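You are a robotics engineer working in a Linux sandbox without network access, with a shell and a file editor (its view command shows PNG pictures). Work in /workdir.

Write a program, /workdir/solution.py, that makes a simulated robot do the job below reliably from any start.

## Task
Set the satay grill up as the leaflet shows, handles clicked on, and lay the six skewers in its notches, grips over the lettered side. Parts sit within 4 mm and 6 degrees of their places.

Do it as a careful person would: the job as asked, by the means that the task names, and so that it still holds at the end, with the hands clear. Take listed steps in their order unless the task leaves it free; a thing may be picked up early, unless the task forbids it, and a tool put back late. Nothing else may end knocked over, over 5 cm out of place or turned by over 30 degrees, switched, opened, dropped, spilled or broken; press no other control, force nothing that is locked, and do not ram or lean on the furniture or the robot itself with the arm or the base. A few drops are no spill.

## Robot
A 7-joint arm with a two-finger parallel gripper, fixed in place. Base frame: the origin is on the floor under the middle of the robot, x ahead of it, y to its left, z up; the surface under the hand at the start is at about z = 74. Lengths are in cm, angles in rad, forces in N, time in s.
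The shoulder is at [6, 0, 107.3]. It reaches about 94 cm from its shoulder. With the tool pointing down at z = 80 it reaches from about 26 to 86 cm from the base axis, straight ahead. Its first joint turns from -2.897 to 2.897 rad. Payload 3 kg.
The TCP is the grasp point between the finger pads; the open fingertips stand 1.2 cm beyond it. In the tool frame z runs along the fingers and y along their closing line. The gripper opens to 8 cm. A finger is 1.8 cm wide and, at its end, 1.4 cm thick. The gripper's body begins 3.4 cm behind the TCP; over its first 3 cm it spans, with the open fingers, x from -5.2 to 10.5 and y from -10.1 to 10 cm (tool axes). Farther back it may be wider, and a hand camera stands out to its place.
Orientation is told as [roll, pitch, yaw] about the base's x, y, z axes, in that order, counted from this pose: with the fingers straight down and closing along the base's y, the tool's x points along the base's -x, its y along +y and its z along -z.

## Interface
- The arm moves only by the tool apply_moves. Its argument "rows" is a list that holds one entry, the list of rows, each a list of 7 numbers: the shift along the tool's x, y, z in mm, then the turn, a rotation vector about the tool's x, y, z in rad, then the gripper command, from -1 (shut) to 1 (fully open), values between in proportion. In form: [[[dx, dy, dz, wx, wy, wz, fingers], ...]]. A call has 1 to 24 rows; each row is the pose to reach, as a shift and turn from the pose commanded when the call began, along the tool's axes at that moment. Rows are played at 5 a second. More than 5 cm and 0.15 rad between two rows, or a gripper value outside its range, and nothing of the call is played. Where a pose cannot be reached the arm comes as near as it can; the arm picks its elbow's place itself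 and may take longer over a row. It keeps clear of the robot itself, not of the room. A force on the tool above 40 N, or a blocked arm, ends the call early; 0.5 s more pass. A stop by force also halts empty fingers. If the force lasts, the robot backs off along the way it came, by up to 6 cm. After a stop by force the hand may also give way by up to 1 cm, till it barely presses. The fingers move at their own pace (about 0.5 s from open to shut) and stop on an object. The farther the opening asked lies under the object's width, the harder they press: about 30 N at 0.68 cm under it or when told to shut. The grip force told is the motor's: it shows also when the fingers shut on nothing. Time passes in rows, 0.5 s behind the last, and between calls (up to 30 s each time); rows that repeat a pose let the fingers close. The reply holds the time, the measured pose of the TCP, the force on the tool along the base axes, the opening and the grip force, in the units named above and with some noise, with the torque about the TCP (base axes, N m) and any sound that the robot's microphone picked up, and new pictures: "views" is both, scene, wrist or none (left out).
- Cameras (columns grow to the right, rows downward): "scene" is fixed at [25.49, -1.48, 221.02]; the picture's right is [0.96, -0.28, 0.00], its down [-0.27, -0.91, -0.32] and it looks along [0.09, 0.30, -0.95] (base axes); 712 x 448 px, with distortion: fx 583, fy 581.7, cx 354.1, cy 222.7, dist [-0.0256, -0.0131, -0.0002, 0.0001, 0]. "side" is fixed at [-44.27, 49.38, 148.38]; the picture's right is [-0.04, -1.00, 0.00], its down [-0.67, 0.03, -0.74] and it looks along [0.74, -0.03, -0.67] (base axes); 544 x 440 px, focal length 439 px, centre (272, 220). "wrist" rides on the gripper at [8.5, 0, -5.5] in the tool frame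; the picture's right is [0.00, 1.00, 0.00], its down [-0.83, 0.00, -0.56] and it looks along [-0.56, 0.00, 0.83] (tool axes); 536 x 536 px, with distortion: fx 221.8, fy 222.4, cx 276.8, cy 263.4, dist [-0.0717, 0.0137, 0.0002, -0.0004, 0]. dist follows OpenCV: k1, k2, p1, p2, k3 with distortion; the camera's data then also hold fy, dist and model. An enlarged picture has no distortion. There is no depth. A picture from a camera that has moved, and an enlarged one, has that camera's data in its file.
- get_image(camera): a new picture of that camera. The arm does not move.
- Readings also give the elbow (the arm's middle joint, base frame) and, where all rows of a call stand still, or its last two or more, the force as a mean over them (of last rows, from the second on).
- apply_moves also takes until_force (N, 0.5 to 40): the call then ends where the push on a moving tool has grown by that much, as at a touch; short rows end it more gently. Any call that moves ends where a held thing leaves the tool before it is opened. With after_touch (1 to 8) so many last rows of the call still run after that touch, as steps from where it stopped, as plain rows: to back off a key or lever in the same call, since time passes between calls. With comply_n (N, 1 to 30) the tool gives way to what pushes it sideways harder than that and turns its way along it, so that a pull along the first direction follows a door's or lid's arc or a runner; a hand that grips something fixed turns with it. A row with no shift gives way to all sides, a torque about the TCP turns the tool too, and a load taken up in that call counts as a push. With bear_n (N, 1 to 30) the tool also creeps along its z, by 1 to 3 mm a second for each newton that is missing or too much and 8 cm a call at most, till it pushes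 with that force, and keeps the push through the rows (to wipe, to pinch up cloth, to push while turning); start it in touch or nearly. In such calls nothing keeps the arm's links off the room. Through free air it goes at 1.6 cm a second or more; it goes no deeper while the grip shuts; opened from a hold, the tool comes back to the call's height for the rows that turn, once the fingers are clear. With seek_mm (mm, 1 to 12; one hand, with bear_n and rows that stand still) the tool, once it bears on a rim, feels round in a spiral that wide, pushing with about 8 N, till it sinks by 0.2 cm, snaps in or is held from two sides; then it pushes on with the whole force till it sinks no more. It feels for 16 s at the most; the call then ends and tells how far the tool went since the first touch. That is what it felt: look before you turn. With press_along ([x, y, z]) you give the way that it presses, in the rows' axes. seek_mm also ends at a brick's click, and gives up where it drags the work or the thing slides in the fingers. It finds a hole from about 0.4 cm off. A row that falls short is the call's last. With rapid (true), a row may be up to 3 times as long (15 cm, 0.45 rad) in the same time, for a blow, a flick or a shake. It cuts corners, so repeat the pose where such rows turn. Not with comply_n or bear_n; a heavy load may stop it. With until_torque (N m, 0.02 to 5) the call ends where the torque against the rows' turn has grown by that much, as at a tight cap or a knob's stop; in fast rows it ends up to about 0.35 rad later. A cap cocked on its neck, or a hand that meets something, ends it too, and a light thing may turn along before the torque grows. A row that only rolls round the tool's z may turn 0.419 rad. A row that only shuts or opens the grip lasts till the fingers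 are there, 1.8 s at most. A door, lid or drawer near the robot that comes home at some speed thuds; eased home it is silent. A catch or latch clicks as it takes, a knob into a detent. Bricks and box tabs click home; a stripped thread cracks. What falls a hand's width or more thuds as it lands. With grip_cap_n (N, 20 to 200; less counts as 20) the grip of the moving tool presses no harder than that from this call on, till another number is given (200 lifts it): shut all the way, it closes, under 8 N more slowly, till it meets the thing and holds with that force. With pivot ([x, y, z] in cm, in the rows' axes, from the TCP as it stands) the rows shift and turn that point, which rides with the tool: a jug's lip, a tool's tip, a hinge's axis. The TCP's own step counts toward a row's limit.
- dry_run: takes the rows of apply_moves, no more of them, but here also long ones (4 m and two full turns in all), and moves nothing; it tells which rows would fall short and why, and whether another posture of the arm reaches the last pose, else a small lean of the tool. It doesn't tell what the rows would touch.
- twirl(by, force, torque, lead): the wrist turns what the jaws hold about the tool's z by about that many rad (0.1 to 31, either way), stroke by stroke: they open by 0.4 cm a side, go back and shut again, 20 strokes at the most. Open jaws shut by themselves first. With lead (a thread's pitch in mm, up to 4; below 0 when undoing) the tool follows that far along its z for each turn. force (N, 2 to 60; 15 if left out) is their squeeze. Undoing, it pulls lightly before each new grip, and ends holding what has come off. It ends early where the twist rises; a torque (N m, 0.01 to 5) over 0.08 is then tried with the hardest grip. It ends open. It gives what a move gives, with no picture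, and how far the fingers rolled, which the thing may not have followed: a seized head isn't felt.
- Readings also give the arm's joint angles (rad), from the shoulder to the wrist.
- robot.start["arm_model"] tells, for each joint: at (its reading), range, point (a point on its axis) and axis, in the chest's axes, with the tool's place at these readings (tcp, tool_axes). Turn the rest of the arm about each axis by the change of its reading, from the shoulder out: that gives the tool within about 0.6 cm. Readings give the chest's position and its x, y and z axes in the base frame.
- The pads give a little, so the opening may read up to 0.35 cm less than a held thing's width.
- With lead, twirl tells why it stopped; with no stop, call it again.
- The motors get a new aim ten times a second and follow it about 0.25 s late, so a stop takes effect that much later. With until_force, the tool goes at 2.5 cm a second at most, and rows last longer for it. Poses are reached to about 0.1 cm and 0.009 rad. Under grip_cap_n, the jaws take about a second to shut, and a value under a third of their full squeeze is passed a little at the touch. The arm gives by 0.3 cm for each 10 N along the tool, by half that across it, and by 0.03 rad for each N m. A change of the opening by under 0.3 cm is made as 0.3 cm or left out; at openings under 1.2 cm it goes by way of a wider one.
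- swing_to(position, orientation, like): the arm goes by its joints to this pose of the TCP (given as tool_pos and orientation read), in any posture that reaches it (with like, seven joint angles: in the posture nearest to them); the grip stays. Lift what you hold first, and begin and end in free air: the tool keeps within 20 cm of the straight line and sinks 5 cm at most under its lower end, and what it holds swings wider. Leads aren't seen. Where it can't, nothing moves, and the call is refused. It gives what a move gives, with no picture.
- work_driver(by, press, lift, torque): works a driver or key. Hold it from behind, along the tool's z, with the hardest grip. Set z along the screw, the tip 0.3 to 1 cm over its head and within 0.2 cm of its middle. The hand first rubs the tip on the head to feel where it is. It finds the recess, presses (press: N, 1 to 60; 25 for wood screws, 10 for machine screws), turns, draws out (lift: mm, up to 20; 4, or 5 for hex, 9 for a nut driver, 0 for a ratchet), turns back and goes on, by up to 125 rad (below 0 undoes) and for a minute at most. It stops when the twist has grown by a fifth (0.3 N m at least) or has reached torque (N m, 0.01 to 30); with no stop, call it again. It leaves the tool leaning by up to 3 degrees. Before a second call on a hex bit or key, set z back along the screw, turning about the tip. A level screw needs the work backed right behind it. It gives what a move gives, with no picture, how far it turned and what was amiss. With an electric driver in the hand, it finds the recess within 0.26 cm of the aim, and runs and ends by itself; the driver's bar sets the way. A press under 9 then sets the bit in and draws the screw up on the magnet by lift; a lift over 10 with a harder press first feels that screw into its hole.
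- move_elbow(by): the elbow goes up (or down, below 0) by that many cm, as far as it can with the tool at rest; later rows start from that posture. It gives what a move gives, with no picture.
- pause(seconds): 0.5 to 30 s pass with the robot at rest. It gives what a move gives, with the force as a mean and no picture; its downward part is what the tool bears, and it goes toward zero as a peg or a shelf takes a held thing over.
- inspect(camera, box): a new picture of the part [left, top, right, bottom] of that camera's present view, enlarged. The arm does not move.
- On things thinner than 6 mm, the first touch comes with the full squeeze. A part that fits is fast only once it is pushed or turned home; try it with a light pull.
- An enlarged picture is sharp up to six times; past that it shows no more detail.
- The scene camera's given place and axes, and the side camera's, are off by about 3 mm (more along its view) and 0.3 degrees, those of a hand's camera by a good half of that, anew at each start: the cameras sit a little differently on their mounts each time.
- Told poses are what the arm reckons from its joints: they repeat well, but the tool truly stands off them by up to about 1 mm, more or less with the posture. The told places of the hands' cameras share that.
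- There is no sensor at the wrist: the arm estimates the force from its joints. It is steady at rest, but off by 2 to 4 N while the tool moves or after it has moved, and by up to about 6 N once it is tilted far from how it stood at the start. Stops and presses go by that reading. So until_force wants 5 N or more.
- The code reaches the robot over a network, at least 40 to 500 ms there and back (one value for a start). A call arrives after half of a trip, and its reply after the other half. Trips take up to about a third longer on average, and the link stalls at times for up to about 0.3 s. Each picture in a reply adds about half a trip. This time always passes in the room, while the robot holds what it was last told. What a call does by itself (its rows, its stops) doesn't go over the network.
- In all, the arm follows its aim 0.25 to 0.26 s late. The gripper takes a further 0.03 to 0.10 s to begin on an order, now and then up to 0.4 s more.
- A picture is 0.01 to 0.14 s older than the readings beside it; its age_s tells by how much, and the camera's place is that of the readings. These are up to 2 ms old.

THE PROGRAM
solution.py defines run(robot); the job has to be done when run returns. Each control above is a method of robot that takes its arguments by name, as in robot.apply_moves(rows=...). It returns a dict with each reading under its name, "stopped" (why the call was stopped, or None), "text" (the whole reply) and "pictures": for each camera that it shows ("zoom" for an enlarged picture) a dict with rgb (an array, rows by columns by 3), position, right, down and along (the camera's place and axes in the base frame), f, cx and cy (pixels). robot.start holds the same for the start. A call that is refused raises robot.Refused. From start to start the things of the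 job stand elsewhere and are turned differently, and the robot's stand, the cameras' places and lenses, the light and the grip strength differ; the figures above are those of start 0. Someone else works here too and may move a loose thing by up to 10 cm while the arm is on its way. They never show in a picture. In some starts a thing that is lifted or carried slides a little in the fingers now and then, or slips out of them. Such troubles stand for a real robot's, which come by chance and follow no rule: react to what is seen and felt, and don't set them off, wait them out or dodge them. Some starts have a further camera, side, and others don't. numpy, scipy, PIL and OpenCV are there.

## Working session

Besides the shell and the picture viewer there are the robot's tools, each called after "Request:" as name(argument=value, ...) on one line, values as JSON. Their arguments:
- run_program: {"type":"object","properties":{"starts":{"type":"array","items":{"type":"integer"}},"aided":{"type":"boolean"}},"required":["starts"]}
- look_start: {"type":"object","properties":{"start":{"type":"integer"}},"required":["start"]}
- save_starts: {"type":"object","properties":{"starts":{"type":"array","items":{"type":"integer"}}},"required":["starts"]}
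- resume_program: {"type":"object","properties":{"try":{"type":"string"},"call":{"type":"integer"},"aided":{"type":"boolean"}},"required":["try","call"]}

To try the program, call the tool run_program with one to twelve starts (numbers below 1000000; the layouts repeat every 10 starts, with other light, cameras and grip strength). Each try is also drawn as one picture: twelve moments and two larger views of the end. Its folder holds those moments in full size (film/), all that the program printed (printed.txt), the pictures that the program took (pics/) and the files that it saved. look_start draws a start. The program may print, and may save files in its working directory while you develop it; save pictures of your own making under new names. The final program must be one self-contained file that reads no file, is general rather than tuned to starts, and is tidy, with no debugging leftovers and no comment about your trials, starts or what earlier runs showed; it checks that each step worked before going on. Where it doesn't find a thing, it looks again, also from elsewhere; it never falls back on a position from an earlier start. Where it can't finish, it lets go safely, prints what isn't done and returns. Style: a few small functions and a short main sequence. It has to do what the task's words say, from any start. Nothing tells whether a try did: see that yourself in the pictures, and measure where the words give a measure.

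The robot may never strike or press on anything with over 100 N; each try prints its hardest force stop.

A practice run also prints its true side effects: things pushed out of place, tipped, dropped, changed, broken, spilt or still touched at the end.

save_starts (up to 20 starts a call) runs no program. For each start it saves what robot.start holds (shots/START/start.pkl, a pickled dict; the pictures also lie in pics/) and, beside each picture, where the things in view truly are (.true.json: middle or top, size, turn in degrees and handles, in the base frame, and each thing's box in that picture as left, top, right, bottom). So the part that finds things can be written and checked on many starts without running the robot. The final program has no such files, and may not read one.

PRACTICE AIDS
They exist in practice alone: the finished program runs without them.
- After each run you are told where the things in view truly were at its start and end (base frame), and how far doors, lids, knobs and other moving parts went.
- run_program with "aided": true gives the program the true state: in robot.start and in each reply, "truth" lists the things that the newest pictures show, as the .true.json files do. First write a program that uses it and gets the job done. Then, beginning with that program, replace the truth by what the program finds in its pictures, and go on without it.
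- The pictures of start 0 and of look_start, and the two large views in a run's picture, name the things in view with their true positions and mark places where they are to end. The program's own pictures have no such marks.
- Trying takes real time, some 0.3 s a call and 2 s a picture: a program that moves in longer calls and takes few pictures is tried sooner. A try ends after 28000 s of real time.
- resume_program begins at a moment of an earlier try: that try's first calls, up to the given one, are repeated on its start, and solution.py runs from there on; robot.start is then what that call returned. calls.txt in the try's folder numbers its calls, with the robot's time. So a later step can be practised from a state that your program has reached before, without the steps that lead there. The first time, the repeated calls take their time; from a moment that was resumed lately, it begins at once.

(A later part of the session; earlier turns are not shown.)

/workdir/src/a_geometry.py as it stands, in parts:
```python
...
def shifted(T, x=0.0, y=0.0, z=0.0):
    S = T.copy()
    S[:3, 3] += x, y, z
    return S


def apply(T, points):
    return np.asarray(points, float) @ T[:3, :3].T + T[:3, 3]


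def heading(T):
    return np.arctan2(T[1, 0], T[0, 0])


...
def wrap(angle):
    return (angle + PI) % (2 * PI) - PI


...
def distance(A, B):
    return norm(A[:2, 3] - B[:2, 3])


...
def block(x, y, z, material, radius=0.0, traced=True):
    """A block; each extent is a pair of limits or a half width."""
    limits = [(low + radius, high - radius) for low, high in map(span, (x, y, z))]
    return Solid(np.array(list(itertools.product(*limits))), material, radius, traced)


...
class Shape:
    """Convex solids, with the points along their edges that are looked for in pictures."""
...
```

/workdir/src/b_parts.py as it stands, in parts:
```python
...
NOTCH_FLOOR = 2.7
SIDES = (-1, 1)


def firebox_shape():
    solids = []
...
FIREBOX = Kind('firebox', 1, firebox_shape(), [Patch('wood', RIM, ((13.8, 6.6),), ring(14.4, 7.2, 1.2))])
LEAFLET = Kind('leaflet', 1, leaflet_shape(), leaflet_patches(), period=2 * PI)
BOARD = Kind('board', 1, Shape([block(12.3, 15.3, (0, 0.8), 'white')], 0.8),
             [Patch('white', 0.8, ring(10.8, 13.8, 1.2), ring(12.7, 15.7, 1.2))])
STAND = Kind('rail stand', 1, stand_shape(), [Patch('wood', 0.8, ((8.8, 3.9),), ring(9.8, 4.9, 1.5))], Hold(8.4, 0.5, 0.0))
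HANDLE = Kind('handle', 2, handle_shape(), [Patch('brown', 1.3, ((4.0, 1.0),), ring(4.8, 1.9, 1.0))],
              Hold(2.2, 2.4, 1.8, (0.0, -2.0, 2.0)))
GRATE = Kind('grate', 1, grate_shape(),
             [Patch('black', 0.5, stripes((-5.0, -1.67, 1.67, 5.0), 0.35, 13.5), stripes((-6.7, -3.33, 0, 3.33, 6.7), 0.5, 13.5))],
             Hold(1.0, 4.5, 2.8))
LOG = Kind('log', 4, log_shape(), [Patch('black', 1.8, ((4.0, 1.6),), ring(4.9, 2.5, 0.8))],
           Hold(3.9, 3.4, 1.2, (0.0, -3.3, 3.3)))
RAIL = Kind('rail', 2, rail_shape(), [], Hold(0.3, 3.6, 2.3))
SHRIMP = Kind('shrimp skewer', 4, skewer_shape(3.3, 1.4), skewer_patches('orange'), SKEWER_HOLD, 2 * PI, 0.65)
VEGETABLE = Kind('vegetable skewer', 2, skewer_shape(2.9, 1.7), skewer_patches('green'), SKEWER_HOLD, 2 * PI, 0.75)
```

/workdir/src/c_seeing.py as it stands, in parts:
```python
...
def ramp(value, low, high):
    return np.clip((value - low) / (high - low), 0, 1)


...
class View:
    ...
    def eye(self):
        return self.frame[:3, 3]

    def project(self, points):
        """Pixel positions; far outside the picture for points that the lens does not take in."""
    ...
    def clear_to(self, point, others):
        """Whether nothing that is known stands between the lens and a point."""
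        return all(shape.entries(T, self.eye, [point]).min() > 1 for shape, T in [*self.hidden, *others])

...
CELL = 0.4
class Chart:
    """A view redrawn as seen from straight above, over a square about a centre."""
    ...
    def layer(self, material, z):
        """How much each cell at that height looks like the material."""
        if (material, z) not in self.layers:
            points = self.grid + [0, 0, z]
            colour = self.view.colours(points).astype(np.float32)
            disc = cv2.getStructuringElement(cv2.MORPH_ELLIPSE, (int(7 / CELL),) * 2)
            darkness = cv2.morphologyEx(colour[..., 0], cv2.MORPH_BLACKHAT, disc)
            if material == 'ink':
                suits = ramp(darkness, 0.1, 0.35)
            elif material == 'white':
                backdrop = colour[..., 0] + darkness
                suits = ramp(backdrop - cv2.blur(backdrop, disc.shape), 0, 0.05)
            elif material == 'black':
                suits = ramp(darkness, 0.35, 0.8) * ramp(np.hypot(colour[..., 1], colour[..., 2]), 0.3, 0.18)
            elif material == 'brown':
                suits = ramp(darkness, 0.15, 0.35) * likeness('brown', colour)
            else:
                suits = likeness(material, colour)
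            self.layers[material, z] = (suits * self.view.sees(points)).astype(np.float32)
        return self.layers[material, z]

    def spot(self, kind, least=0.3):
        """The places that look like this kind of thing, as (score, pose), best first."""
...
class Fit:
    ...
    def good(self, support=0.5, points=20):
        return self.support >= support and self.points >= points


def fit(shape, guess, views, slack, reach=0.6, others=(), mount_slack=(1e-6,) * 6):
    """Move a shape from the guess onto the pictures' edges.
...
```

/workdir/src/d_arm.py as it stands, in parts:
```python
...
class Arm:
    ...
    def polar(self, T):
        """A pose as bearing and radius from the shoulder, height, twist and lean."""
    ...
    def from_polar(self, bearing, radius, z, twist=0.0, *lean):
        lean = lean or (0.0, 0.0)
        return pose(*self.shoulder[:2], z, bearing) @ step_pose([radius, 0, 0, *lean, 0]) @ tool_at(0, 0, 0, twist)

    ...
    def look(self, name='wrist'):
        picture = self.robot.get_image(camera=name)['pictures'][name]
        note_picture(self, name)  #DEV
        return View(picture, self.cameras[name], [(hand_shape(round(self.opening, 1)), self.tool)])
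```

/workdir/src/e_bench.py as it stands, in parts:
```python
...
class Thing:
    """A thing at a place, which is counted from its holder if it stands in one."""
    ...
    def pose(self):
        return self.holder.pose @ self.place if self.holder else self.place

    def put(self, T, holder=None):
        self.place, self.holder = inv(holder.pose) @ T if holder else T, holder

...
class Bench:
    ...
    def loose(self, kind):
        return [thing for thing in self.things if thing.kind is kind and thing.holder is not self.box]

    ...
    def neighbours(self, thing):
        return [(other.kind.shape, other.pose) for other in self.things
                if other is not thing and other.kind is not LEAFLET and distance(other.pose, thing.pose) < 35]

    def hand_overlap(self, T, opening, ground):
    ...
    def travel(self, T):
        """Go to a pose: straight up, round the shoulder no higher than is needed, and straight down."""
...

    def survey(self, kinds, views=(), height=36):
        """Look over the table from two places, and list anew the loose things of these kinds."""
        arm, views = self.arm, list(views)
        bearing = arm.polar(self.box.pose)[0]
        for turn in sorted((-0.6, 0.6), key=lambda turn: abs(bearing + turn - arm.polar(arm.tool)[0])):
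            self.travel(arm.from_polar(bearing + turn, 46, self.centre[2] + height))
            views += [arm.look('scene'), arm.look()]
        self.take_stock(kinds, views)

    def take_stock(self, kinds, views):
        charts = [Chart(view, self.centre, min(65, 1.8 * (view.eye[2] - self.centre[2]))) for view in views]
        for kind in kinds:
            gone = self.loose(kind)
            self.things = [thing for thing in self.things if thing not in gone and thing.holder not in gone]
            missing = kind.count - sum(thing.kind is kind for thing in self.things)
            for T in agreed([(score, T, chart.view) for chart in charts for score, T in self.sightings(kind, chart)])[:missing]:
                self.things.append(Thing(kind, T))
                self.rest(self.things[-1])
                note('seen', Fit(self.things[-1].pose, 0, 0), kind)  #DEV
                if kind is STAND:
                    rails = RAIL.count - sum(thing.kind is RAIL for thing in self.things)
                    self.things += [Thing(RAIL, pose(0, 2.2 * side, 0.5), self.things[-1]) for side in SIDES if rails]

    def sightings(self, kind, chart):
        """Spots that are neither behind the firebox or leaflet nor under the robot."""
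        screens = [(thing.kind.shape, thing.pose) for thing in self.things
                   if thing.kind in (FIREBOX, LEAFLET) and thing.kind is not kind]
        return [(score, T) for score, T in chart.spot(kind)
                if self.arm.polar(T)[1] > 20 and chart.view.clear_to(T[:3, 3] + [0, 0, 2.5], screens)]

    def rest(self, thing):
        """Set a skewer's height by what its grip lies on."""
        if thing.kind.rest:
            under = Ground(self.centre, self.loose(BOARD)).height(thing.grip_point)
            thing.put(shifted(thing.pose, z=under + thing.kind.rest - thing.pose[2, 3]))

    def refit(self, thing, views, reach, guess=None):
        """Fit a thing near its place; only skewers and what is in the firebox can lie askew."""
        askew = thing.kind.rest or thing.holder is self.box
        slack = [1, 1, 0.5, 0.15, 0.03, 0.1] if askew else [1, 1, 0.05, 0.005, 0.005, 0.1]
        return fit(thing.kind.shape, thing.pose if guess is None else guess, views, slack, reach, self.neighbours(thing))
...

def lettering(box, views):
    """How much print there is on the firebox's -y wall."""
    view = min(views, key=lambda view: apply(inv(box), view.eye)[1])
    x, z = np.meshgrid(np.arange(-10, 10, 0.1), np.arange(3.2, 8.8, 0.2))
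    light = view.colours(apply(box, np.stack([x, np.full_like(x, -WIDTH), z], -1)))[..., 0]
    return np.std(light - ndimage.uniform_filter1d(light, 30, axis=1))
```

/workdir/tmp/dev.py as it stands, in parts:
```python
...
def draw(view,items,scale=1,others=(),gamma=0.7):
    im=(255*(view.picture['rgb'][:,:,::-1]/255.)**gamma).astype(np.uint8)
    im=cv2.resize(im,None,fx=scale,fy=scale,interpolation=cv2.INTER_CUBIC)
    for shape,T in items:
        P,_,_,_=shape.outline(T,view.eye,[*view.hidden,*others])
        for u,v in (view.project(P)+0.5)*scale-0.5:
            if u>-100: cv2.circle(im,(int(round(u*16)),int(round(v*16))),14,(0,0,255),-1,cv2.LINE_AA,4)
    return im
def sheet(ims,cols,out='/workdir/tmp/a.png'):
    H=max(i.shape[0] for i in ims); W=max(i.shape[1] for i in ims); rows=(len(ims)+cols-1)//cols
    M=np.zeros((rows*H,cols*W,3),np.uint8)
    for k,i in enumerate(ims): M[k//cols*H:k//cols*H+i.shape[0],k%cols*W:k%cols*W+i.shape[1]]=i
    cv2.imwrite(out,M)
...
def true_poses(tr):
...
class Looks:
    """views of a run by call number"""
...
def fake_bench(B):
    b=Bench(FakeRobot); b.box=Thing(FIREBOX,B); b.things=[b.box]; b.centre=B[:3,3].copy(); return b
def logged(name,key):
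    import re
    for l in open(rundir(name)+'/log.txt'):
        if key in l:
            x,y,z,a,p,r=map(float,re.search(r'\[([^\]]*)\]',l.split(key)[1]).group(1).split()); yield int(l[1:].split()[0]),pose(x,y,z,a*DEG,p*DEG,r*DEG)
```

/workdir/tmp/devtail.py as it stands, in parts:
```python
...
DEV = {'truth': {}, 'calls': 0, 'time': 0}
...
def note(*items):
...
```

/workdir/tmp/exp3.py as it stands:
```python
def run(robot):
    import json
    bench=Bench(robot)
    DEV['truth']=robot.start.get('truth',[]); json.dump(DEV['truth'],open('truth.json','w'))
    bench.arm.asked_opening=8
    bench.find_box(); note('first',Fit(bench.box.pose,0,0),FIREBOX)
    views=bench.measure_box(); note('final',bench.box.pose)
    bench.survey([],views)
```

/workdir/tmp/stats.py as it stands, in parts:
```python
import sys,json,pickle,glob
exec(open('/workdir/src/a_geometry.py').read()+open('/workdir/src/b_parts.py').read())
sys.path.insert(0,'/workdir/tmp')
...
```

```bash
cd /workdir; cat > tmp/t15.py <<'EOF'
exec(open('/workdir/tmp/dev.py').read())
L=Looks('28'); ims=[]
for c in L.calls[-4:]:
    v=L[c]; ch=Chart(v,[58,52,74],22)
    ims.append(cv2.remap(v.picture['rgb'][:,:,::-1].copy(),v.project(ch.grid+[0,0,1.8]).astype(np.float32),None,cv2.INTER_LINEAR))
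    ims.append(cv2.cvtColor((255*ch.layer('black',1.8)).astype(np.uint8),cv2.COLOR_GRAY2BGR))
sheet([cv2.resize(i,None,fx=2.5,fy=2.5) for i in ims],4)
EOF
python3 tmp/t15.py
```

```text
(no output)
```

View /workdir/tmp/a.png

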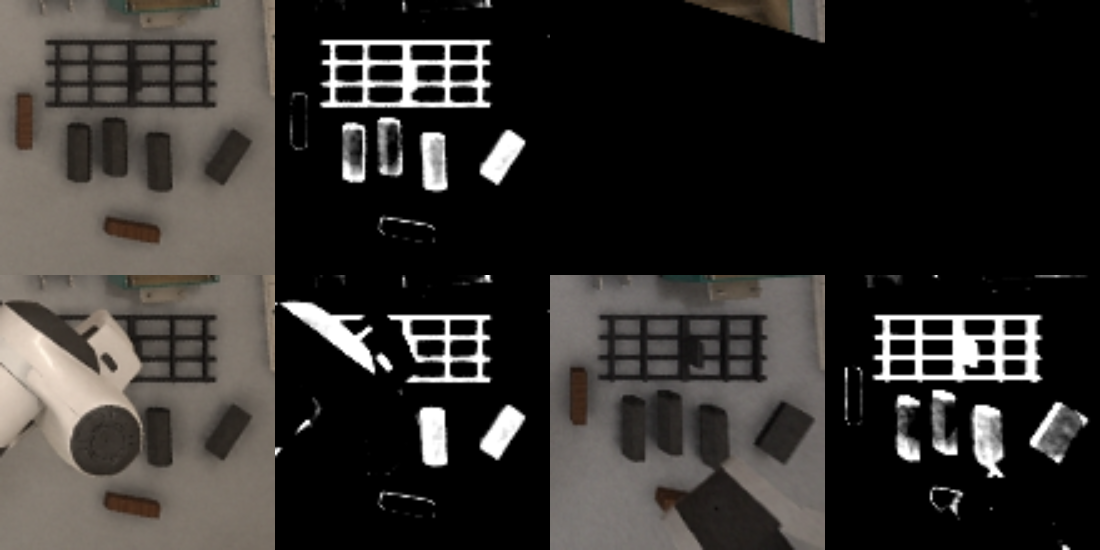

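```bash
cd /workdir; python3 - <<'EOF'
s=open('src/c_seeing.py').read()
s=s.replace("""            disc = cv2.getStructuringElement(cv2.MORPH_ELLIPSE, (int(7 / CELL),) * 2)
            darkness = cv2.morphologyEx(colour[..., 0], cv2.MORPH_BLACKHAT, disc)
""","""            window = np.ones((int((13 if material == 'black' else 6.2) / CELL) | 1,) * 2)
            darkness = cv2.morphologyEx(colour[..., 0], cv2.MORPH_BLACKHAT, window)
""").replace("cv2.blur(backdrop, disc.shape)","cv2.blur(backdrop, window.shape)")
s=s.replace("suits = ramp(darkness, 0.35, 0.8)","suits = ramp(darkness, 0.4, 0.85)")
open('src/c_seeing.py','w').write(s)
s=open('src/e_bench.py').read()
a=s.index("    def survey(self"); b=s.index("def lettering(")
s=s[:a]+'''    def survey(self, kinds, views=(), height=36):
        """Look over the table from two places, and list anew the loose things of these kinds."""
        arm, views = self.arm, list(views)
        bearing = arm.polar(self.box.pose)[0]
        for turn in sorted((-0.55, 0.55), key=lambda turn: abs(bearing + turn - arm.polar(arm.tool)[0])):
            self.travel(arm.from_polar(bearing + turn, 52, self.centre[2] + height))
            views += [arm.look('scene'), arm.look()]
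        self.take_stock(kinds, views)

    def take_stock(self, kinds, views):
        charts = [Chart(view, self.centre, min(65, 1.3 * (view.eye[2] - self.centre[2]))) for view in views]
        close = [view for view in views if view.camera is self.arm.cameras['wrist']]
        for kind in kinds:
            gone = self.loose(kind)
            self.things = [thing for thing in self.things if thing not in gone and thing.holder not in gone]
            spots = sorted((spot for chart in charts for spot in self.sightings(kind, chart)), key=lambda spot: -spot[0])
            finds = [(score, self.refit(self.at_rest(kind, T), close, 1.6)) for score, T in apart(spots)[:kind.count + 5]]
            note('finds', [(round(score, 2), round(found.support, 2), found.points) for score, found in finds])  #DEV
            for score, found in sorted(finds, key=lambda find: -find[0] - find[1].support):
                twins = [thing for thing in self.things if thing.kind is kind]
                if len(twins) < kind.count and found.good(0.6) and all(distance(found.pose, twin.pose) > 2.5 for twin in twins):
                    self.things.append(Thing(kind, found.pose))
                    note('seen', found, kind)  #DEV
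                    if kind is STAND:
                        self.things += [Thing(RAIL, slot, self.things[-1]) for slot in STAND_SLOTS]

    def sightings(self, kind, chart):
        """Spots that are neither behind the firebox or leaflet nor under the robot."""
        screens = [(thing.kind.shape, thing.pose) for thing in self.things
                   if thing.kind in (FIREBOX, LEAFLET) and thing.kind is not kind]
        return [(score, T) for score, T in chart.spot(kind)
                if self.arm.polar(T)[1] > 20 and chart.view.clear_to(T[:3, 3] + [0, 0, 2.5], screens)]

    def at_rest(self, kind, T):
        """A thing at a spot; a skewer's height goes by whether its grip is over the board."""
        thing = Thing(kind, pose(*T[:2, 3], self.centre[2] + kind.rest, heading(T)))
        for board in self.loose(BOARD) if kind.rest else ():
            if (np.abs(apply(inv(board.pose), thing.grip_point)[:2]) < BOARD_SIZE[:2]).all():
                thing.put(shifted(thing.pose, z=BOARD_SIZE[2]))
        return thing

    def refit(self, thing, views, reach):
        """Fit a thing near its place; only skewers and what is in the firebox can lie askew."""
        askew = thing.kind.rest or thing.holder is self.box
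        slack = [1, 1, 0.5, 0.15, 0.03, 0.1] if askew else [1, 1, 0.05, 0.005, 0.005, 0.1]
        return fit(thing.kind.shape, thing.pose, views, slack, reach, self.neighbours(thing))

    def locate(self, thing, view):
        """Find a thing in a close view, at its place or near it; returns whether it is there."""
        guesses = [thing]
        if thing.holder and thing.holder is not self.box:
            self.locate(thing.holder, view)
        elif not thing.holder:
            twins = [other for other in self.loose(thing.kind) if other is not thing]
            for _, T in self.sightings(thing.kind, Chart(view, [*thing.pose[:2, 3], self.centre[2]], 26))[:3]:
                if distance(T, thing.pose) < 14 and all(distance(T, other.pose) > 3 for other in twins):
                    turn = thing.kind.period * round(wrap(heading(thing.pose) - heading(T)) / thing.kind.period)
                    guesses.append(self.at_rest(thing.kind, T @ pose(yaw=turn)))
        self.things.remove(thing)
        found = max((self.refit(guess, [view], 1.0) for guess in guesses), key=lambda found: found.support * min(found.points, 40))
        self.things.append(thing)
        note('locate', found, thing.kind)  #DEV
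        if found.good(0.6):
            thing.put(found.pose, thing.holder)
        return found.good(0.6)


def apart(spots):
    """The spots, less those that lie on an earlier one."""
    return [(score, T) for i, (score, T) in enumerate(spots) if all(distance(T, U) > 2 for _, U in spots[:i])]


'''+s[b:]
s=s.replace("""        return [(other.kind.shape, other.pose) for other in self.things
                if other is not thing and other.kind is not LEAFLET and distance(other.pose, thing.pose) < 35]
""","""        \"\"\"Shapes and poses of what may hide a thing's edges.\"\"\"
        rails = [(RAIL.shape, thing.pose @ slot) for slot in STAND_SLOTS if thing.kind is STAND]
        return rails + [(other.kind.shape, other.pose) for other in self.things if other is not thing
                        and other.kind not in (LEAFLET, BOARD) and distance(other.pose, thing.pose) < 35]
""")
open('src/e_bench.py','w').write(s)
s=open('src/b_parts.py').read()
s=s.replace("SIDES = (-1, 1)\n","SIDES = (-1, 1)\nSTAND_SLOTS = [pose(0, 2.2 * side, 0.5) for side in SIDES]\nBOARD_SIZE = (12.3, 15.3, 0.8)\n")
s=s.replace("Shape([block(12.3, 15.3, (0, 0.8), 'white')], 0.8)","Shape([block(*BOARD_SIZE[:2], (0, BOARD_SIZE[2]), 'white')], 0.8)")
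open('src/b_parts.py','w').write(s)
EOF
cat > tmp/t14.py <<'EOF'
exec(open('/workdir/tmp/dev.py').read())
for s in sys.argv[1:]:
    L=Looks(s); B=next(logged(s,'final'))[1]; b=fake_bench(B); b.arm.cameras=L.cams
    views=[L[c] for c in L.calls[-8:]]; t0=time.time()
    b.take_stock([LEAFLET,BOARD,STAND,GRATE,HANDLE,LOG,SHRIMP,VEGETABLE],views)
    print('==',s,len(b.things),time.time()-t0)
    pickle.dump([(t.kind.name,t.pose) for t in b.things],open(f'/workdir/tmp/things{s}.pkl','wb'))
EOF
(python3 tmp/t14.py 21 22 23 24 > tmp/o1 &  python3 tmp/t14.py 25 26 27 28 > tmp/o2; wait); cat tmp/o1 tmp/o2 | python3 -c "
import sys,re
line=''
for l in sys.stdin:
    if l.startswith('=='): print(l.strip(),line); line=''
    elif 'seen' in l:
        m=re.search(r'err=\[(.*?)\]',l); e=[abs(float(x)) for x in m.group(1).split()] if m else [0]*4
        line+=' '+l.split()[-1][:2]+re.search(r's=(\S+)',l).group(1)[1:]+('' if max(e[:3])<0.35 and e[3]<2 else str(e))
"; grep -B3 -A3 "rail stand" tmp/o2 | grep finds | tail -4
```

```text
== 21 16 50.73653435707092  le.99 bo.89 gr.99 ha.99 ha.97 lo.00 lo.00 lo.00 lo.00 sk.89 sk.89 sk.84 sk.76 sk.82 sk.78
== 22 16 50.12040376663208  le.96 bo.88 gr.97 ha.00 ha.00 lo.99 lo.98 lo.95 lo.99 sk.84 sk.82 sk.77 sk.76 sk.87 sk.75
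== 23 19 51.14494800567627  le.98 bo.93 st.63 gr.98 ha.00 ha.00 lo.00 lo.00 lo.00 lo.96 sk.96 sk.93 sk.92 sk.91 sk.96 sk.95
== 24 16 49.01247954368591  le.91 bo.80 gr.94 ha.00 ha.94 lo.00 lo.99 lo.96 lo.96 sk.83 sk.78 sk.67[0.2, 0.2, 0.4, 0.4] sk.68 sk.81 sk.75
== 25 12 53.382967472076416  le.87 bo.86 gr.87 ha.93 ha.89 lo.89 lo.84 lo.81 lo.82[0.4, 0.0, 0.0, 0.2] sk.79 sk.68
== 26 19 51.16467785835266  le.97 bo.90 st.64 gr.97 ha.00 ha.99 lo.00 lo.00 lo.00 lo.00 sk.91 sk.86 sk.86 sk.88 sk.91 sk.86
== 27 16 45.60454320907593  le.94 bo.84 gr.93 ha.99 ha.91 lo.00 lo.97 lo.93 lo.91 sk.82 sk.83 sk.78 sk.78 sk.86 sk.78
== 28 19 49.893113136291504  le.95 bo.97 st.71 gr.97 ha.00 ha.99[0.0, 0.4, 0.0, 1.6] lo.00 lo.98 lo.97 lo.94 sk.95 sk.89 sk.88 sk.84 sk.93 sk.72
[0 0s] finds [(np.float64(0.9), 0.97, 389), (np.float64(0.5), 0.48, 383), (np.float64(0.47), 0.44, 387), (np.float64(0.45), 0.45, 453), (np.float64(0.44), 0.53, 468), (np.float64(0.43), 0.28, 287)]
[0 0s] finds [(np.float64(0.92), 0.71, 209), (np.float64(0.9), 0.57, 634), (np.float64(0.75), 0.74, 154), (np.float64(0.57), 0.38, 400), (np.float64(0.55), 0.19, 447), (np.float64(0.51), 0.06, 292)]
[0 0s] finds [(np.float64(0.57), 0.97, 1427), (np.float64(0.41), 0.52, 1402), (np.float64(0.4), 0.62, 1422), (np.float64(0.4), 0.97, 1426), (np.float64(0.36), 0.44, 1279), (np.float64(0.34), 0.53, 1318)]
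[0 0s] finds [(np.float64(1.0), 1.0, 302), (np.float64(1.0), 0.99, 146), (np.float64(0.58), 0.21, 411), (np.float64(0.54), 0.24, 313), (np.float64(0.53), 0.12, 356), (np.float64(0.49), 0.27, 388), (np.float64(0.49), 0.33, 236)]
```

```bash
cd /workdir; grep -A22 "seen.*board" tmp/o2 | head -22 | grep finds | sed 's/np.float64//g' | cut -c1-200; cat > tmp/t15.py <<'EOF'
exec(open('/workdir/tmp/dev.py').read())
ims=[]
for s in ('25','21'):
  L=Looks(s); tp=true_poses(DEV['truth']); S=[T for k,T in tp if k is STAND][0]
  for c in (L.calls[-7],L.calls[-3]):
    v=L[c]; im=draw(v,[(STAND.shape,S)],2,[(RAIL.shape,S@q) for q in STAND_SLOTS]); 
    ims.append(im[:560,150:900] if c==L.calls[-7] else cv2.resize(im[:760],None,fx=0.7,fy=0.7))
sheet(ims,2)
EOF
python3 tmp/t15.py
```

```text
[0 0s] finds [((0.92), 0.59, 688), ((0.53), 0.38, 473), ((0.53), 0.36, 520), ((0.5), 0.31, 539), ((0.45), 0.37, 298), ((0.44), 0.52, 159)]
[0 0s] finds [((0.67), 0.87, 1398), ((0.46), 0.63, 1280), ((0.44), 0.6, 1422), ((0.44), 0.87, 1397), ((0.42), 0.87, 1395), ((0.42), 0.63, 1281)]
[0 0s] finds [((0.99), 0.93, 307), ((0.99), 0.89, 257), ((0.53), 0.13, 339), ((0.51), 0.39, 358), ((0.5), 0.17, 420), ((0.46), 0.21, 381), ((0.45), 0.22, 204)]
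[0 0s] finds [((1.0), 0.81, 200), ((0.98), 0.89, 375), ((0.98), 0.84, 243), ((0.97), 0.82, 246), ((0.75), 0.49, 408), ((0.72), 0.84, 243), ((0.59), 0.51, 230), ((0.54), 0.14, 224), ((0.5), 0.21, 207)]
[0 0s] finds [((0.76), 0.57, 314), ((0.75), 0.55, 263), ((0.74), 0.54, 286), ((0.74), 0.58, 258), ((0.53), 0.07, 407), ((0.44), 0.31, 264), ((0.42), 0.09, 459), ((0.39), 0.13, 489), ((0.38), 0.11, 183
[0 0s] finds [((0.83), 0.79, 270), ((0.83), 0.68, 261), ((0.42), 0.12, 287)]
[0 0s] finds [((0.85), 0.97, 168), ((0.51), 0.18, 117), ((0.47), 0.19, 124), ((0.47), 0.0, 21), ((0.46), 0.25, 143), ((0.45), 0.19, 146)]
[0 0s] finds [((0.62), 0.9, 392)]
[0 0s] finds [((0.88), 0.64, 687), ((0.54), 0.51, 307), ((0.42), 0.33, 171), ((0.38), 0.29, 510), ((0.38), 0.07, 328), ((0.36), 0.17, 450)]
```

View /workdir/tmp/a.png

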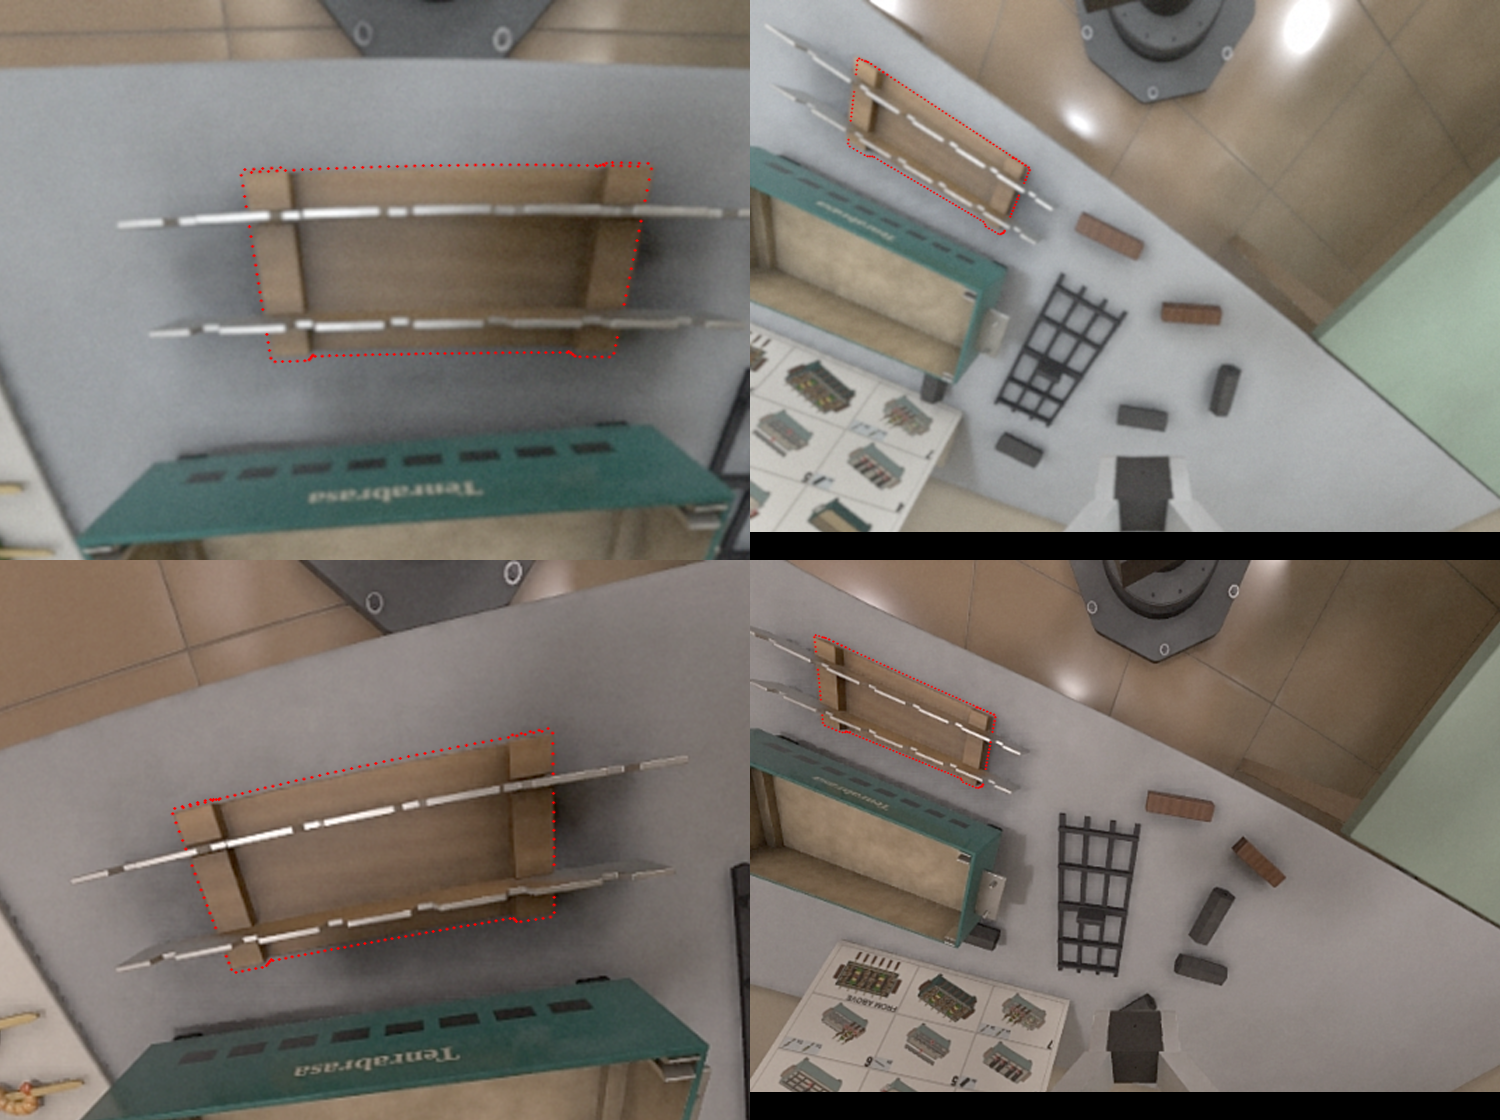

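```bash
cd /workdir && wc -l src/*.py tmp/devtail.py tmp/dev.py tmp/exp3.py && cat src/a_geometry.py src/b_parts.py
```

```text
  166 src/a_geometry.py
  157 src/b_parts.py
  222 src/c_seeing.py
  106 src/d_arm.py
  240 src/e_bench.py
   48 tmp/devtail.py
   99 tmp/dev.py
    8 tmp/exp3.py
 1046 total
"""Sets up the satay grill: handles, grate, charcoal, rails and skewers, in the leaflet's order.

Lengths are in cm, angles in rad, poses are 4 x 4 matrices in the base frame.
"""
import itertools
from dataclasses import dataclass, field
from functools import lru_cache

import cv2
import numpy as np
from numpy.linalg import inv, norm
from scipy import ndimage
from scipy.spatial import ConvexHull
from scipy.spatial.transform import Rotation

PI = np.pi
DEG = PI / 180


class Trouble(Exception):
    """A step did not go as planned."""


# ---------------------------------------------------------------- poses

def pose(x=0.0, y=0.0, z=0.0, yaw=0.0, pitch=0.0, roll=0.0):
    T = np.eye(4)
    T[:3, :3] = Rotation.from_euler('xyz', [roll, pitch, yaw]).as_matrix()
    T[:3, 3] = x, y, z
    return T


def step_pose(step):
    """The pose made of a shift and a rotation vector."""
    T = np.eye(4)
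    T[:3, :3] = Rotation.from_rotvec(step[3:]).as_matrix()
    T[:3, 3] = step[:3]
    return T


def step_between(A, B):
    """The shift and rotation vector that lead from A to B, in A's axes."""
    D = inv(A) @ B
    return np.r_[D[:3, 3], Rotation.from_matrix(D[:3, :3]).as_rotvec()]


def shifted(T, x=0.0, y=0.0, z=0.0):
    S = T.copy()
    S[:3, 3] += x, y, z
    return S


def apply(T, points):
    return np.asarray(points, float) @ T[:3, :3].T + T[:3, 3]


def heading(T):
    return np.arctan2(T[1, 0], T[0, 0])


def level(T):
    return pose(*T[:3, 3], heading(T))


def wrap(angle):
    return (angle + PI) % (2 * PI) - PI


def unit(v):
    return v / (norm(v, axis=-1, keepdims=True) + 1e-12)


def distance(A, B):
    return norm(A[:2, 3] - B[:2, 3])


# ---------------------------------------------------------------- shapes

@dataclass
class Solid:
    """The convex hull of some corners, grown by a radius."""
    corners: np.ndarray
    material: str
    radius: float = 0.0
    traced: bool = True


def span(extent):
    return (-extent, extent) if np.isscalar(extent) else sorted(extent)


def block(x, y, z, material, radius=0.0, traced=True):
    """A block; each extent is a pair of limits or a half width."""
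    limits = [(low + radius, high - radius) for low, high in map(span, (x, y, z))]
    return Solid(np.array(list(itertools.product(*limits))), material, radius, traced)


def prism(outline, axis, extent, material, radius=0.0, traced=True):
    corners = [np.insert(np.array(point, float), axis, end) for point in outline for end in span(extent)]
    return Solid(np.array(corners), material, radius, traced)


class Shape:
    """Convex solids, with the points along their edges that are looked for in pictures."""

    def __init__(self, solids, spacing=0.4):
        self.solids = solids
        self.materials = np.array([solid.material for solid in solids])
        self.corners = np.vstack([solid.corners for solid in solids])
        planes, samples, skin = [], [], []
        for index, solid in enumerate(solids):
            hull = ConvexHull(solid.corners)
            for a, b in {pair for face in hull.simplices for pair in itertools.combinations(sorted(face), 2)}:
                skin.append(np.linspace(*hull.points[[a, b]], int(norm(hull.points[a] - hull.points[b]) / 0.9) + 2))
            planes.append(np.unique(hull.equations.round(6), axis=0) - [0, 0, 0, solid.radius])
            if solid.traced:
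                samples += [[*row, solid.radius, index] for row in self.edge_samples(hull, spacing)]
        most = max(map(len, planes))
        self.planes = np.array([np.resize(faces, (most, 4)) for faces in planes])
        self.samples = np.array(samples).reshape(-1, 14)
        self.skin = np.unique(np.vstack(skin).round(1), axis=0)

    @staticmethod
    def edge_samples(hull, spacing):
        """Rows of a point, its edge's direction and the normals of the two faces there."""
        for a, neighbours in enumerate(hull.neighbors):
            for b in neighbours:
                normal_a, normal_b = hull.equations[[a, b], :3]
                if a > b or normal_a @ normal_b > 0.9999:
                    continue
                start, end = hull.points[np.intersect1d(hull.simplices[a], hull.simplices[b])]
                length = norm(end - start)
                count = int(np.ceil(length / spacing)) if length > 0.15 else 0
                for share in (np.arange(count) + 0.5) / max(count, 1):
                    yield [*(start + share * (end - start)), *unit(end - start), *normal_a, *normal_b]

    def entries(self, T, eye, points):
        """Where the rays from the eye enter each solid: 1 is at the point, infinity a miss."""
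        back = inv(T)
        eye = apply(back, eye)
        rate = np.einsum('nc,skc->nsk', apply(back, points) - eye, self.planes[..., :3]) + 1e-12
        crossing = -(self.planes[..., :3] @ eye + self.planes[..., 3]) / rate
        enter = np.where(rate < 0, crossing, 0).max(axis=2)
        leave = np.where(rate > 0, crossing, np.inf).min(axis=2)
        return np.where((0 < enter) & (enter < leave), enter, np.inf)

    def outline(self, T, eye, others=()):
        """Visible silhouette points, with their edge directions, outward normals and materials."""
        point = apply(T, self.samples[:, :3])
        along, normal_a, normal_b = (self.samples[:, i:i + 3] @ T[:3, :3].T for i in (3, 6, 9))
        ray = point - eye
        keep = ((normal_a * ray).sum(1) < 0) != ((normal_b * ray).sum(1) < 0)
        keep &= np.abs((unit(ray) * along).sum(1)) < 0.97
        out = unit(np.cross(along, ray))
        out *= np.sign((out * (normal_a + normal_b)).sum(1))[:, None]
        point, along, out = (point + self.samples[:, 12:13] * out)[keep], along[keep], out[keep]
        owner = self.samples[keep, 13].astype(int)
        material = self.materials[owner]
        entry = self.entries(T, eye, point + 0.12 * out)
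        entry[np.arange(len(owner)), owner] = np.inf
        nearest, backdrop = entry.min(axis=1), self.materials[entry.argmin(axis=1)]
        keep = (nearest > 0.99) & (np.isinf(nearest) | (backdrop != material) | (material == 'steel'))
        for shape, place in others:
            for aside in (-0.1, 0.2):
                keep &= shape.entries(place, eye, point + aside * out).min(axis=1) > 1.02
        return point[keep], along[keep], out[keep], material[keep]


# ---------------------------------------------------------------- the kit

# The firebox: origin on the table, x along it, the lettered side towards -y.
TABLE = 74.0
LENGTH, WIDTH, WALL, FLOOR, RIM = 14.5, 7.3, 0.4, 2.0, 10.0
TAB, PEG_TOP, PEG_X, PEG_Y = 6.45, 7.85, 16.3, 2.4
LEDGE, SLOT_FLOOR, SLOT_Y = 4.2, 8.2, 6.32
NOTCHES = 4.5 * (np.arange(6) - 2.5)
NOTCH_FLOOR = 2.7
SIDES = (-1, 1)
STAND_SLOTS = [pose(0, 2.2 * side, 0.5) for side in SIDES]
BOARD_SIZE = (12.3, 15.3, 0.8)


def firebox_shape():
    solids = []
    for side in SIDES:
        for x, y in ((LENGTH, (side * (WIDTH - WALL), side * WIDTH)), ((side * (LENGTH - WALL), side * LENGTH), WIDTH)):
            solids += [block(x, y, (RIM - 0.02, RIM), 'teal'), block(x, y, (FLOOR, RIM - 0.02), 'lining', traced=False)]
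        solids += [block(LENGTH, (side * (WIDTH - 0.02), side * WIDTH), (FLOOR, RIM), 'teal'),
                   block((side * (LENGTH - 0.02), side * LENGTH), WIDTH, (FLOOR, RIM), 'teal'),
                   block((side * LENGTH, side * 17.5), 3.5, (TAB - 0.3, TAB), 'steel', traced=False)]
        solids += [block((side * 12.7, side * (LENGTH - WALL)), (end * 5.8, end * (WIDTH - WALL)), (7.7, RIM + 0.2),
                         'steel', traced=False) for end in SIDES]
    return Shape(solids + [block(LENGTH, WIDTH, (FLOOR, FLOOR + 1), 'lining', traced=False)], 0.8)


def grate_shape():
    bars = [block((x - 0.35, x + 0.35), 13.8, (0, 0.6), 'black', 0.05) for x in (-5.0, -1.67, 1.67, 5.0)]
    ribs = [block(5.4, (y - half, y + half), (0, 1.35), 'black', 0.1)
            for y, half in ((-11.9, 0.3), (-6.6, 0.3), (0, 0.55), (6.6, 0.3), (11.9, 0.3))]
    return Shape(bars + ribs + [block(2.0, 0.5, (1.0, 4.5), 'black', 0.2)], 0.7)


def rail_shape():
    solids = [block(13.95, 0.15, (0, NOTCH_FLOOR), 'steel')]
    for left, right in zip(np.r_[-14.67, NOTCHES], np.r_[NOTCHES, 14.67]):
        tooth = [(max(left + 0.4, -13.95), NOTCH_FLOOR), (left + 0.72, 3.6), (right - 0.72, 3.6),
                 (min(right - 0.4, 13.95), NOTCH_FLOOR)]
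        solids += [prism(tooth, 1, 0.15, 'steel'), block((left + 0.72, right - 0.72), 0.15, (3.59, 3.6), 'steel')]
    return Shape(solids + [block((x - 0.4, x + 0.4), 0.15, (2.69, NOTCH_FLOOR), 'steel') for x in NOTCHES])


def skewer_shape(food_width, food_height):
    """Origin on the stick in the middle of the food, x towards the tip."""
    point = [(8.4, -0.28), (8.4, 0.28), (9.2, 0.1), (9.2, -0.1)]
    return Shape([block((-14.0, -9.2), 0.68, 0.58, 'brown', 0.25), block((-9.2, 8.4), 0.28, 0.1, 'bamboo'),
                  prism(point, 2, 0.1, 'bamboo'), block(5.15, food_width / 2, food_height / 2, 'food', traced=False)], 0.3)


@lru_cache(64)
def hand_shape(opening):
    """The hand in the tool's frame."""
    solids = [prism([(-2.0, -3.4), (2.0, -3.4), (2.7, -10.6), (-2.7, -10.6)], 1, 10.2, 'white'),
              block((-5.2, -2.0), 1.7, (-8.2, -4.5), 'white'),
              prism([(9.4, -4.6), (10.9, -6.6), (9.0, -8.0), (7.6, -6.0)], 1, 1.6, 'camera'),
              block(4.6, (-9.2, 9.2), (-14.5, -10.6), 'white')]
    for side in SIDES:
        inner, outer = side * opening / 2, side * (opening / 2 + 1.4)
        shank = [(inner + side * 0.8, -0.55), (outer, -0.55), (outer + side * 1.1, -2.3),
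                 (outer + side * 1.1, -3.4), (inner + side * 0.8, -3.4)]
        solids += [block(0.9, (inner, outer), (-0.55, 1.2), 'black'), prism(shank, 0, 1.05, 'white')]
    for solid in solids:
        solid.traced = False
    return Shape(solids)


def leaflet_shape():
    """The leaning sheet and the wall behind it; origin under the sheet's lower edge."""
    return Shape([prism([(0, 0), (14.9, 25.7), (16, 25.7), (16, 0)], 0, 21, 'paper'),
                  block(70, (16, 30), (0, 27), 'paper', traced=False)], 1.5)


def log_shape():
    return Shape([prism([(1.95 * np.cos(a), 1.7 + 1.95 * np.sin(a)) for a in np.arange(6) * PI / 3], 0, 4.25, 'black')], 0.3)


def handle_shape():
    return Shape([block(4.2, 1.1, (0, 1.35), 'brown'), block(4.2, 1.1, (1.3, 2.4), 'brown', 0.25)], 0.25)


def stand_shape():
    return Shape([block(9.1, 4.2, (0, 0.5), 'wood'), *(block((side * 7.1, side * 9.1), 4.2, (0, 1.5), 'wood') for side in SIDES)])


@dataclass(frozen=True)
class Patch:
    """Seen from above at height z, the material fills the rectangles inside and is absent from those outside."""
    material: str
    z: float
    inside: tuple
    outside: tuple


def ring(x, y, width):
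    """Four rectangles round one of half widths x and y."""
    return (*(((side * x, side * (x + width)), y) for side in SIDES),
            *((x + width, (side * y, side * (y + width))) for side in SIDES))


def stripes(places, half_width, y):
    return tuple(((x - half_width, x + half_width), y) for x in places)


def leaflet_patches():
    """Three rows of drawings and the title."""
    rows = [Patch('ink', 1.73 * y, stripes((-13.6, 0, 13.6), 3, (y - 0.8, y + 0.8)),
                  stripes((-19.9, -6.8, 6.8, 19.9), 1, (y - 1, y + 1))) for y in (2.35, 6.5, 10.8)]
    return rows + [Patch('ink', 24.3, stripes([-11.5], 8.5, (13.7, 14.4)), stripes([9.5], 9.5, (13.7, 14.4)))]


def skewer_patches(food):
    return [Patch('brown', 1.6, stripes([-11.6], 2.2, 0.5), (((-14, -9.2), (1.1, 1.9)), ((-14, -9.2), (-1.9, -1.1)))),
            Patch('food', 1.8, ((5, 1.2),), ((8, (2.0, 2.6)), (8, (-2.6, -2.0)), *stripes((-6.4, 6.4), 0.6, 2))),
            Patch(food, 1.8, stripes((-3.75, 3.75), 1.25, 1.2), ())]


@dataclass(frozen=True)
class Hold:
    """How a part is pinched across its y: its width, its top, the fingertips' height, and the choices along its x."""
    width: float
    top: float
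    tips: float
    along: tuple = (0.0,)
    pitches: tuple = (0.0,)


@dataclass(eq=False)
class Kind:
    """A kind of thing; it looks the same again after a turn by `period`, and its origin rests `rest` above its support."""
    name: str
    count: int
    shape: Shape
    patches: list
    hold: Hold = None
    period: float = PI
    rest: float = 0.0


SKEWER_HOLD = Hold(1.36, 0.58, -0.5, (-11.6, -10.3, -12.9), (0.0, -15 * DEG, 15 * DEG, -30 * DEG))
FIREBOX = Kind('firebox', 1, firebox_shape(), [Patch('wood', RIM, ((13.8, 6.6),), ring(14.4, 7.2, 1.2))])
LEAFLET = Kind('leaflet', 1, leaflet_shape(), leaflet_patches(), period=2 * PI)
BOARD = Kind('board', 1, Shape([block(*BOARD_SIZE[:2], (0, BOARD_SIZE[2]), 'white')], 0.8),
             [Patch('white', 0.8, ring(10.8, 13.8, 1.2), ring(12.7, 15.7, 1.2))])
STAND = Kind('rail stand', 1, stand_shape(), [Patch('wood', 0.8, ((8.8, 3.9),), ring(9.8, 4.9, 1.5))], Hold(8.4, 0.5, 0.0))
HANDLE = Kind('handle', 2, handle_shape(), [Patch('brown', 1.3, ((4.0, 1.0),), ring(4.8, 1.9, 1.0))],
              Hold(2.2, 2.4, 1.8, (0.0, -2.0, 2.0)))
GRATE = Kind('grate', 1, grate_shape(),
             [Patch('black', 0.5, stripes((-5.0, -1.67, 1.67, 5.0), 0.35, 13.5), stripes((-6.7, -3.33, 0, 3.33, 6.7), 0.5, 13.5))],
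             Hold(1.0, 4.5, 2.8))
LOG = Kind('log', 4, log_shape(), [Patch('black', 1.8, ((4.0, 1.6),), ring(4.9, 2.5, 0.8))],
           Hold(3.9, 3.4, 1.2, (0.0, -3.3, 3.3)))
RAIL = Kind('rail', 2, rail_shape(), [], Hold(0.3, 3.6, 2.3))
SHRIMP = Kind('shrimp skewer', 4, skewer_shape(3.3, 1.4), skewer_patches('orange'), SKEWER_HOLD, 2 * PI, 0.65)
VEGETABLE = Kind('vegetable skewer', 2, skewer_shape(2.9, 1.7), skewer_patches('green'), SKEWER_HOLD, 2 * PI, 0.75)
```

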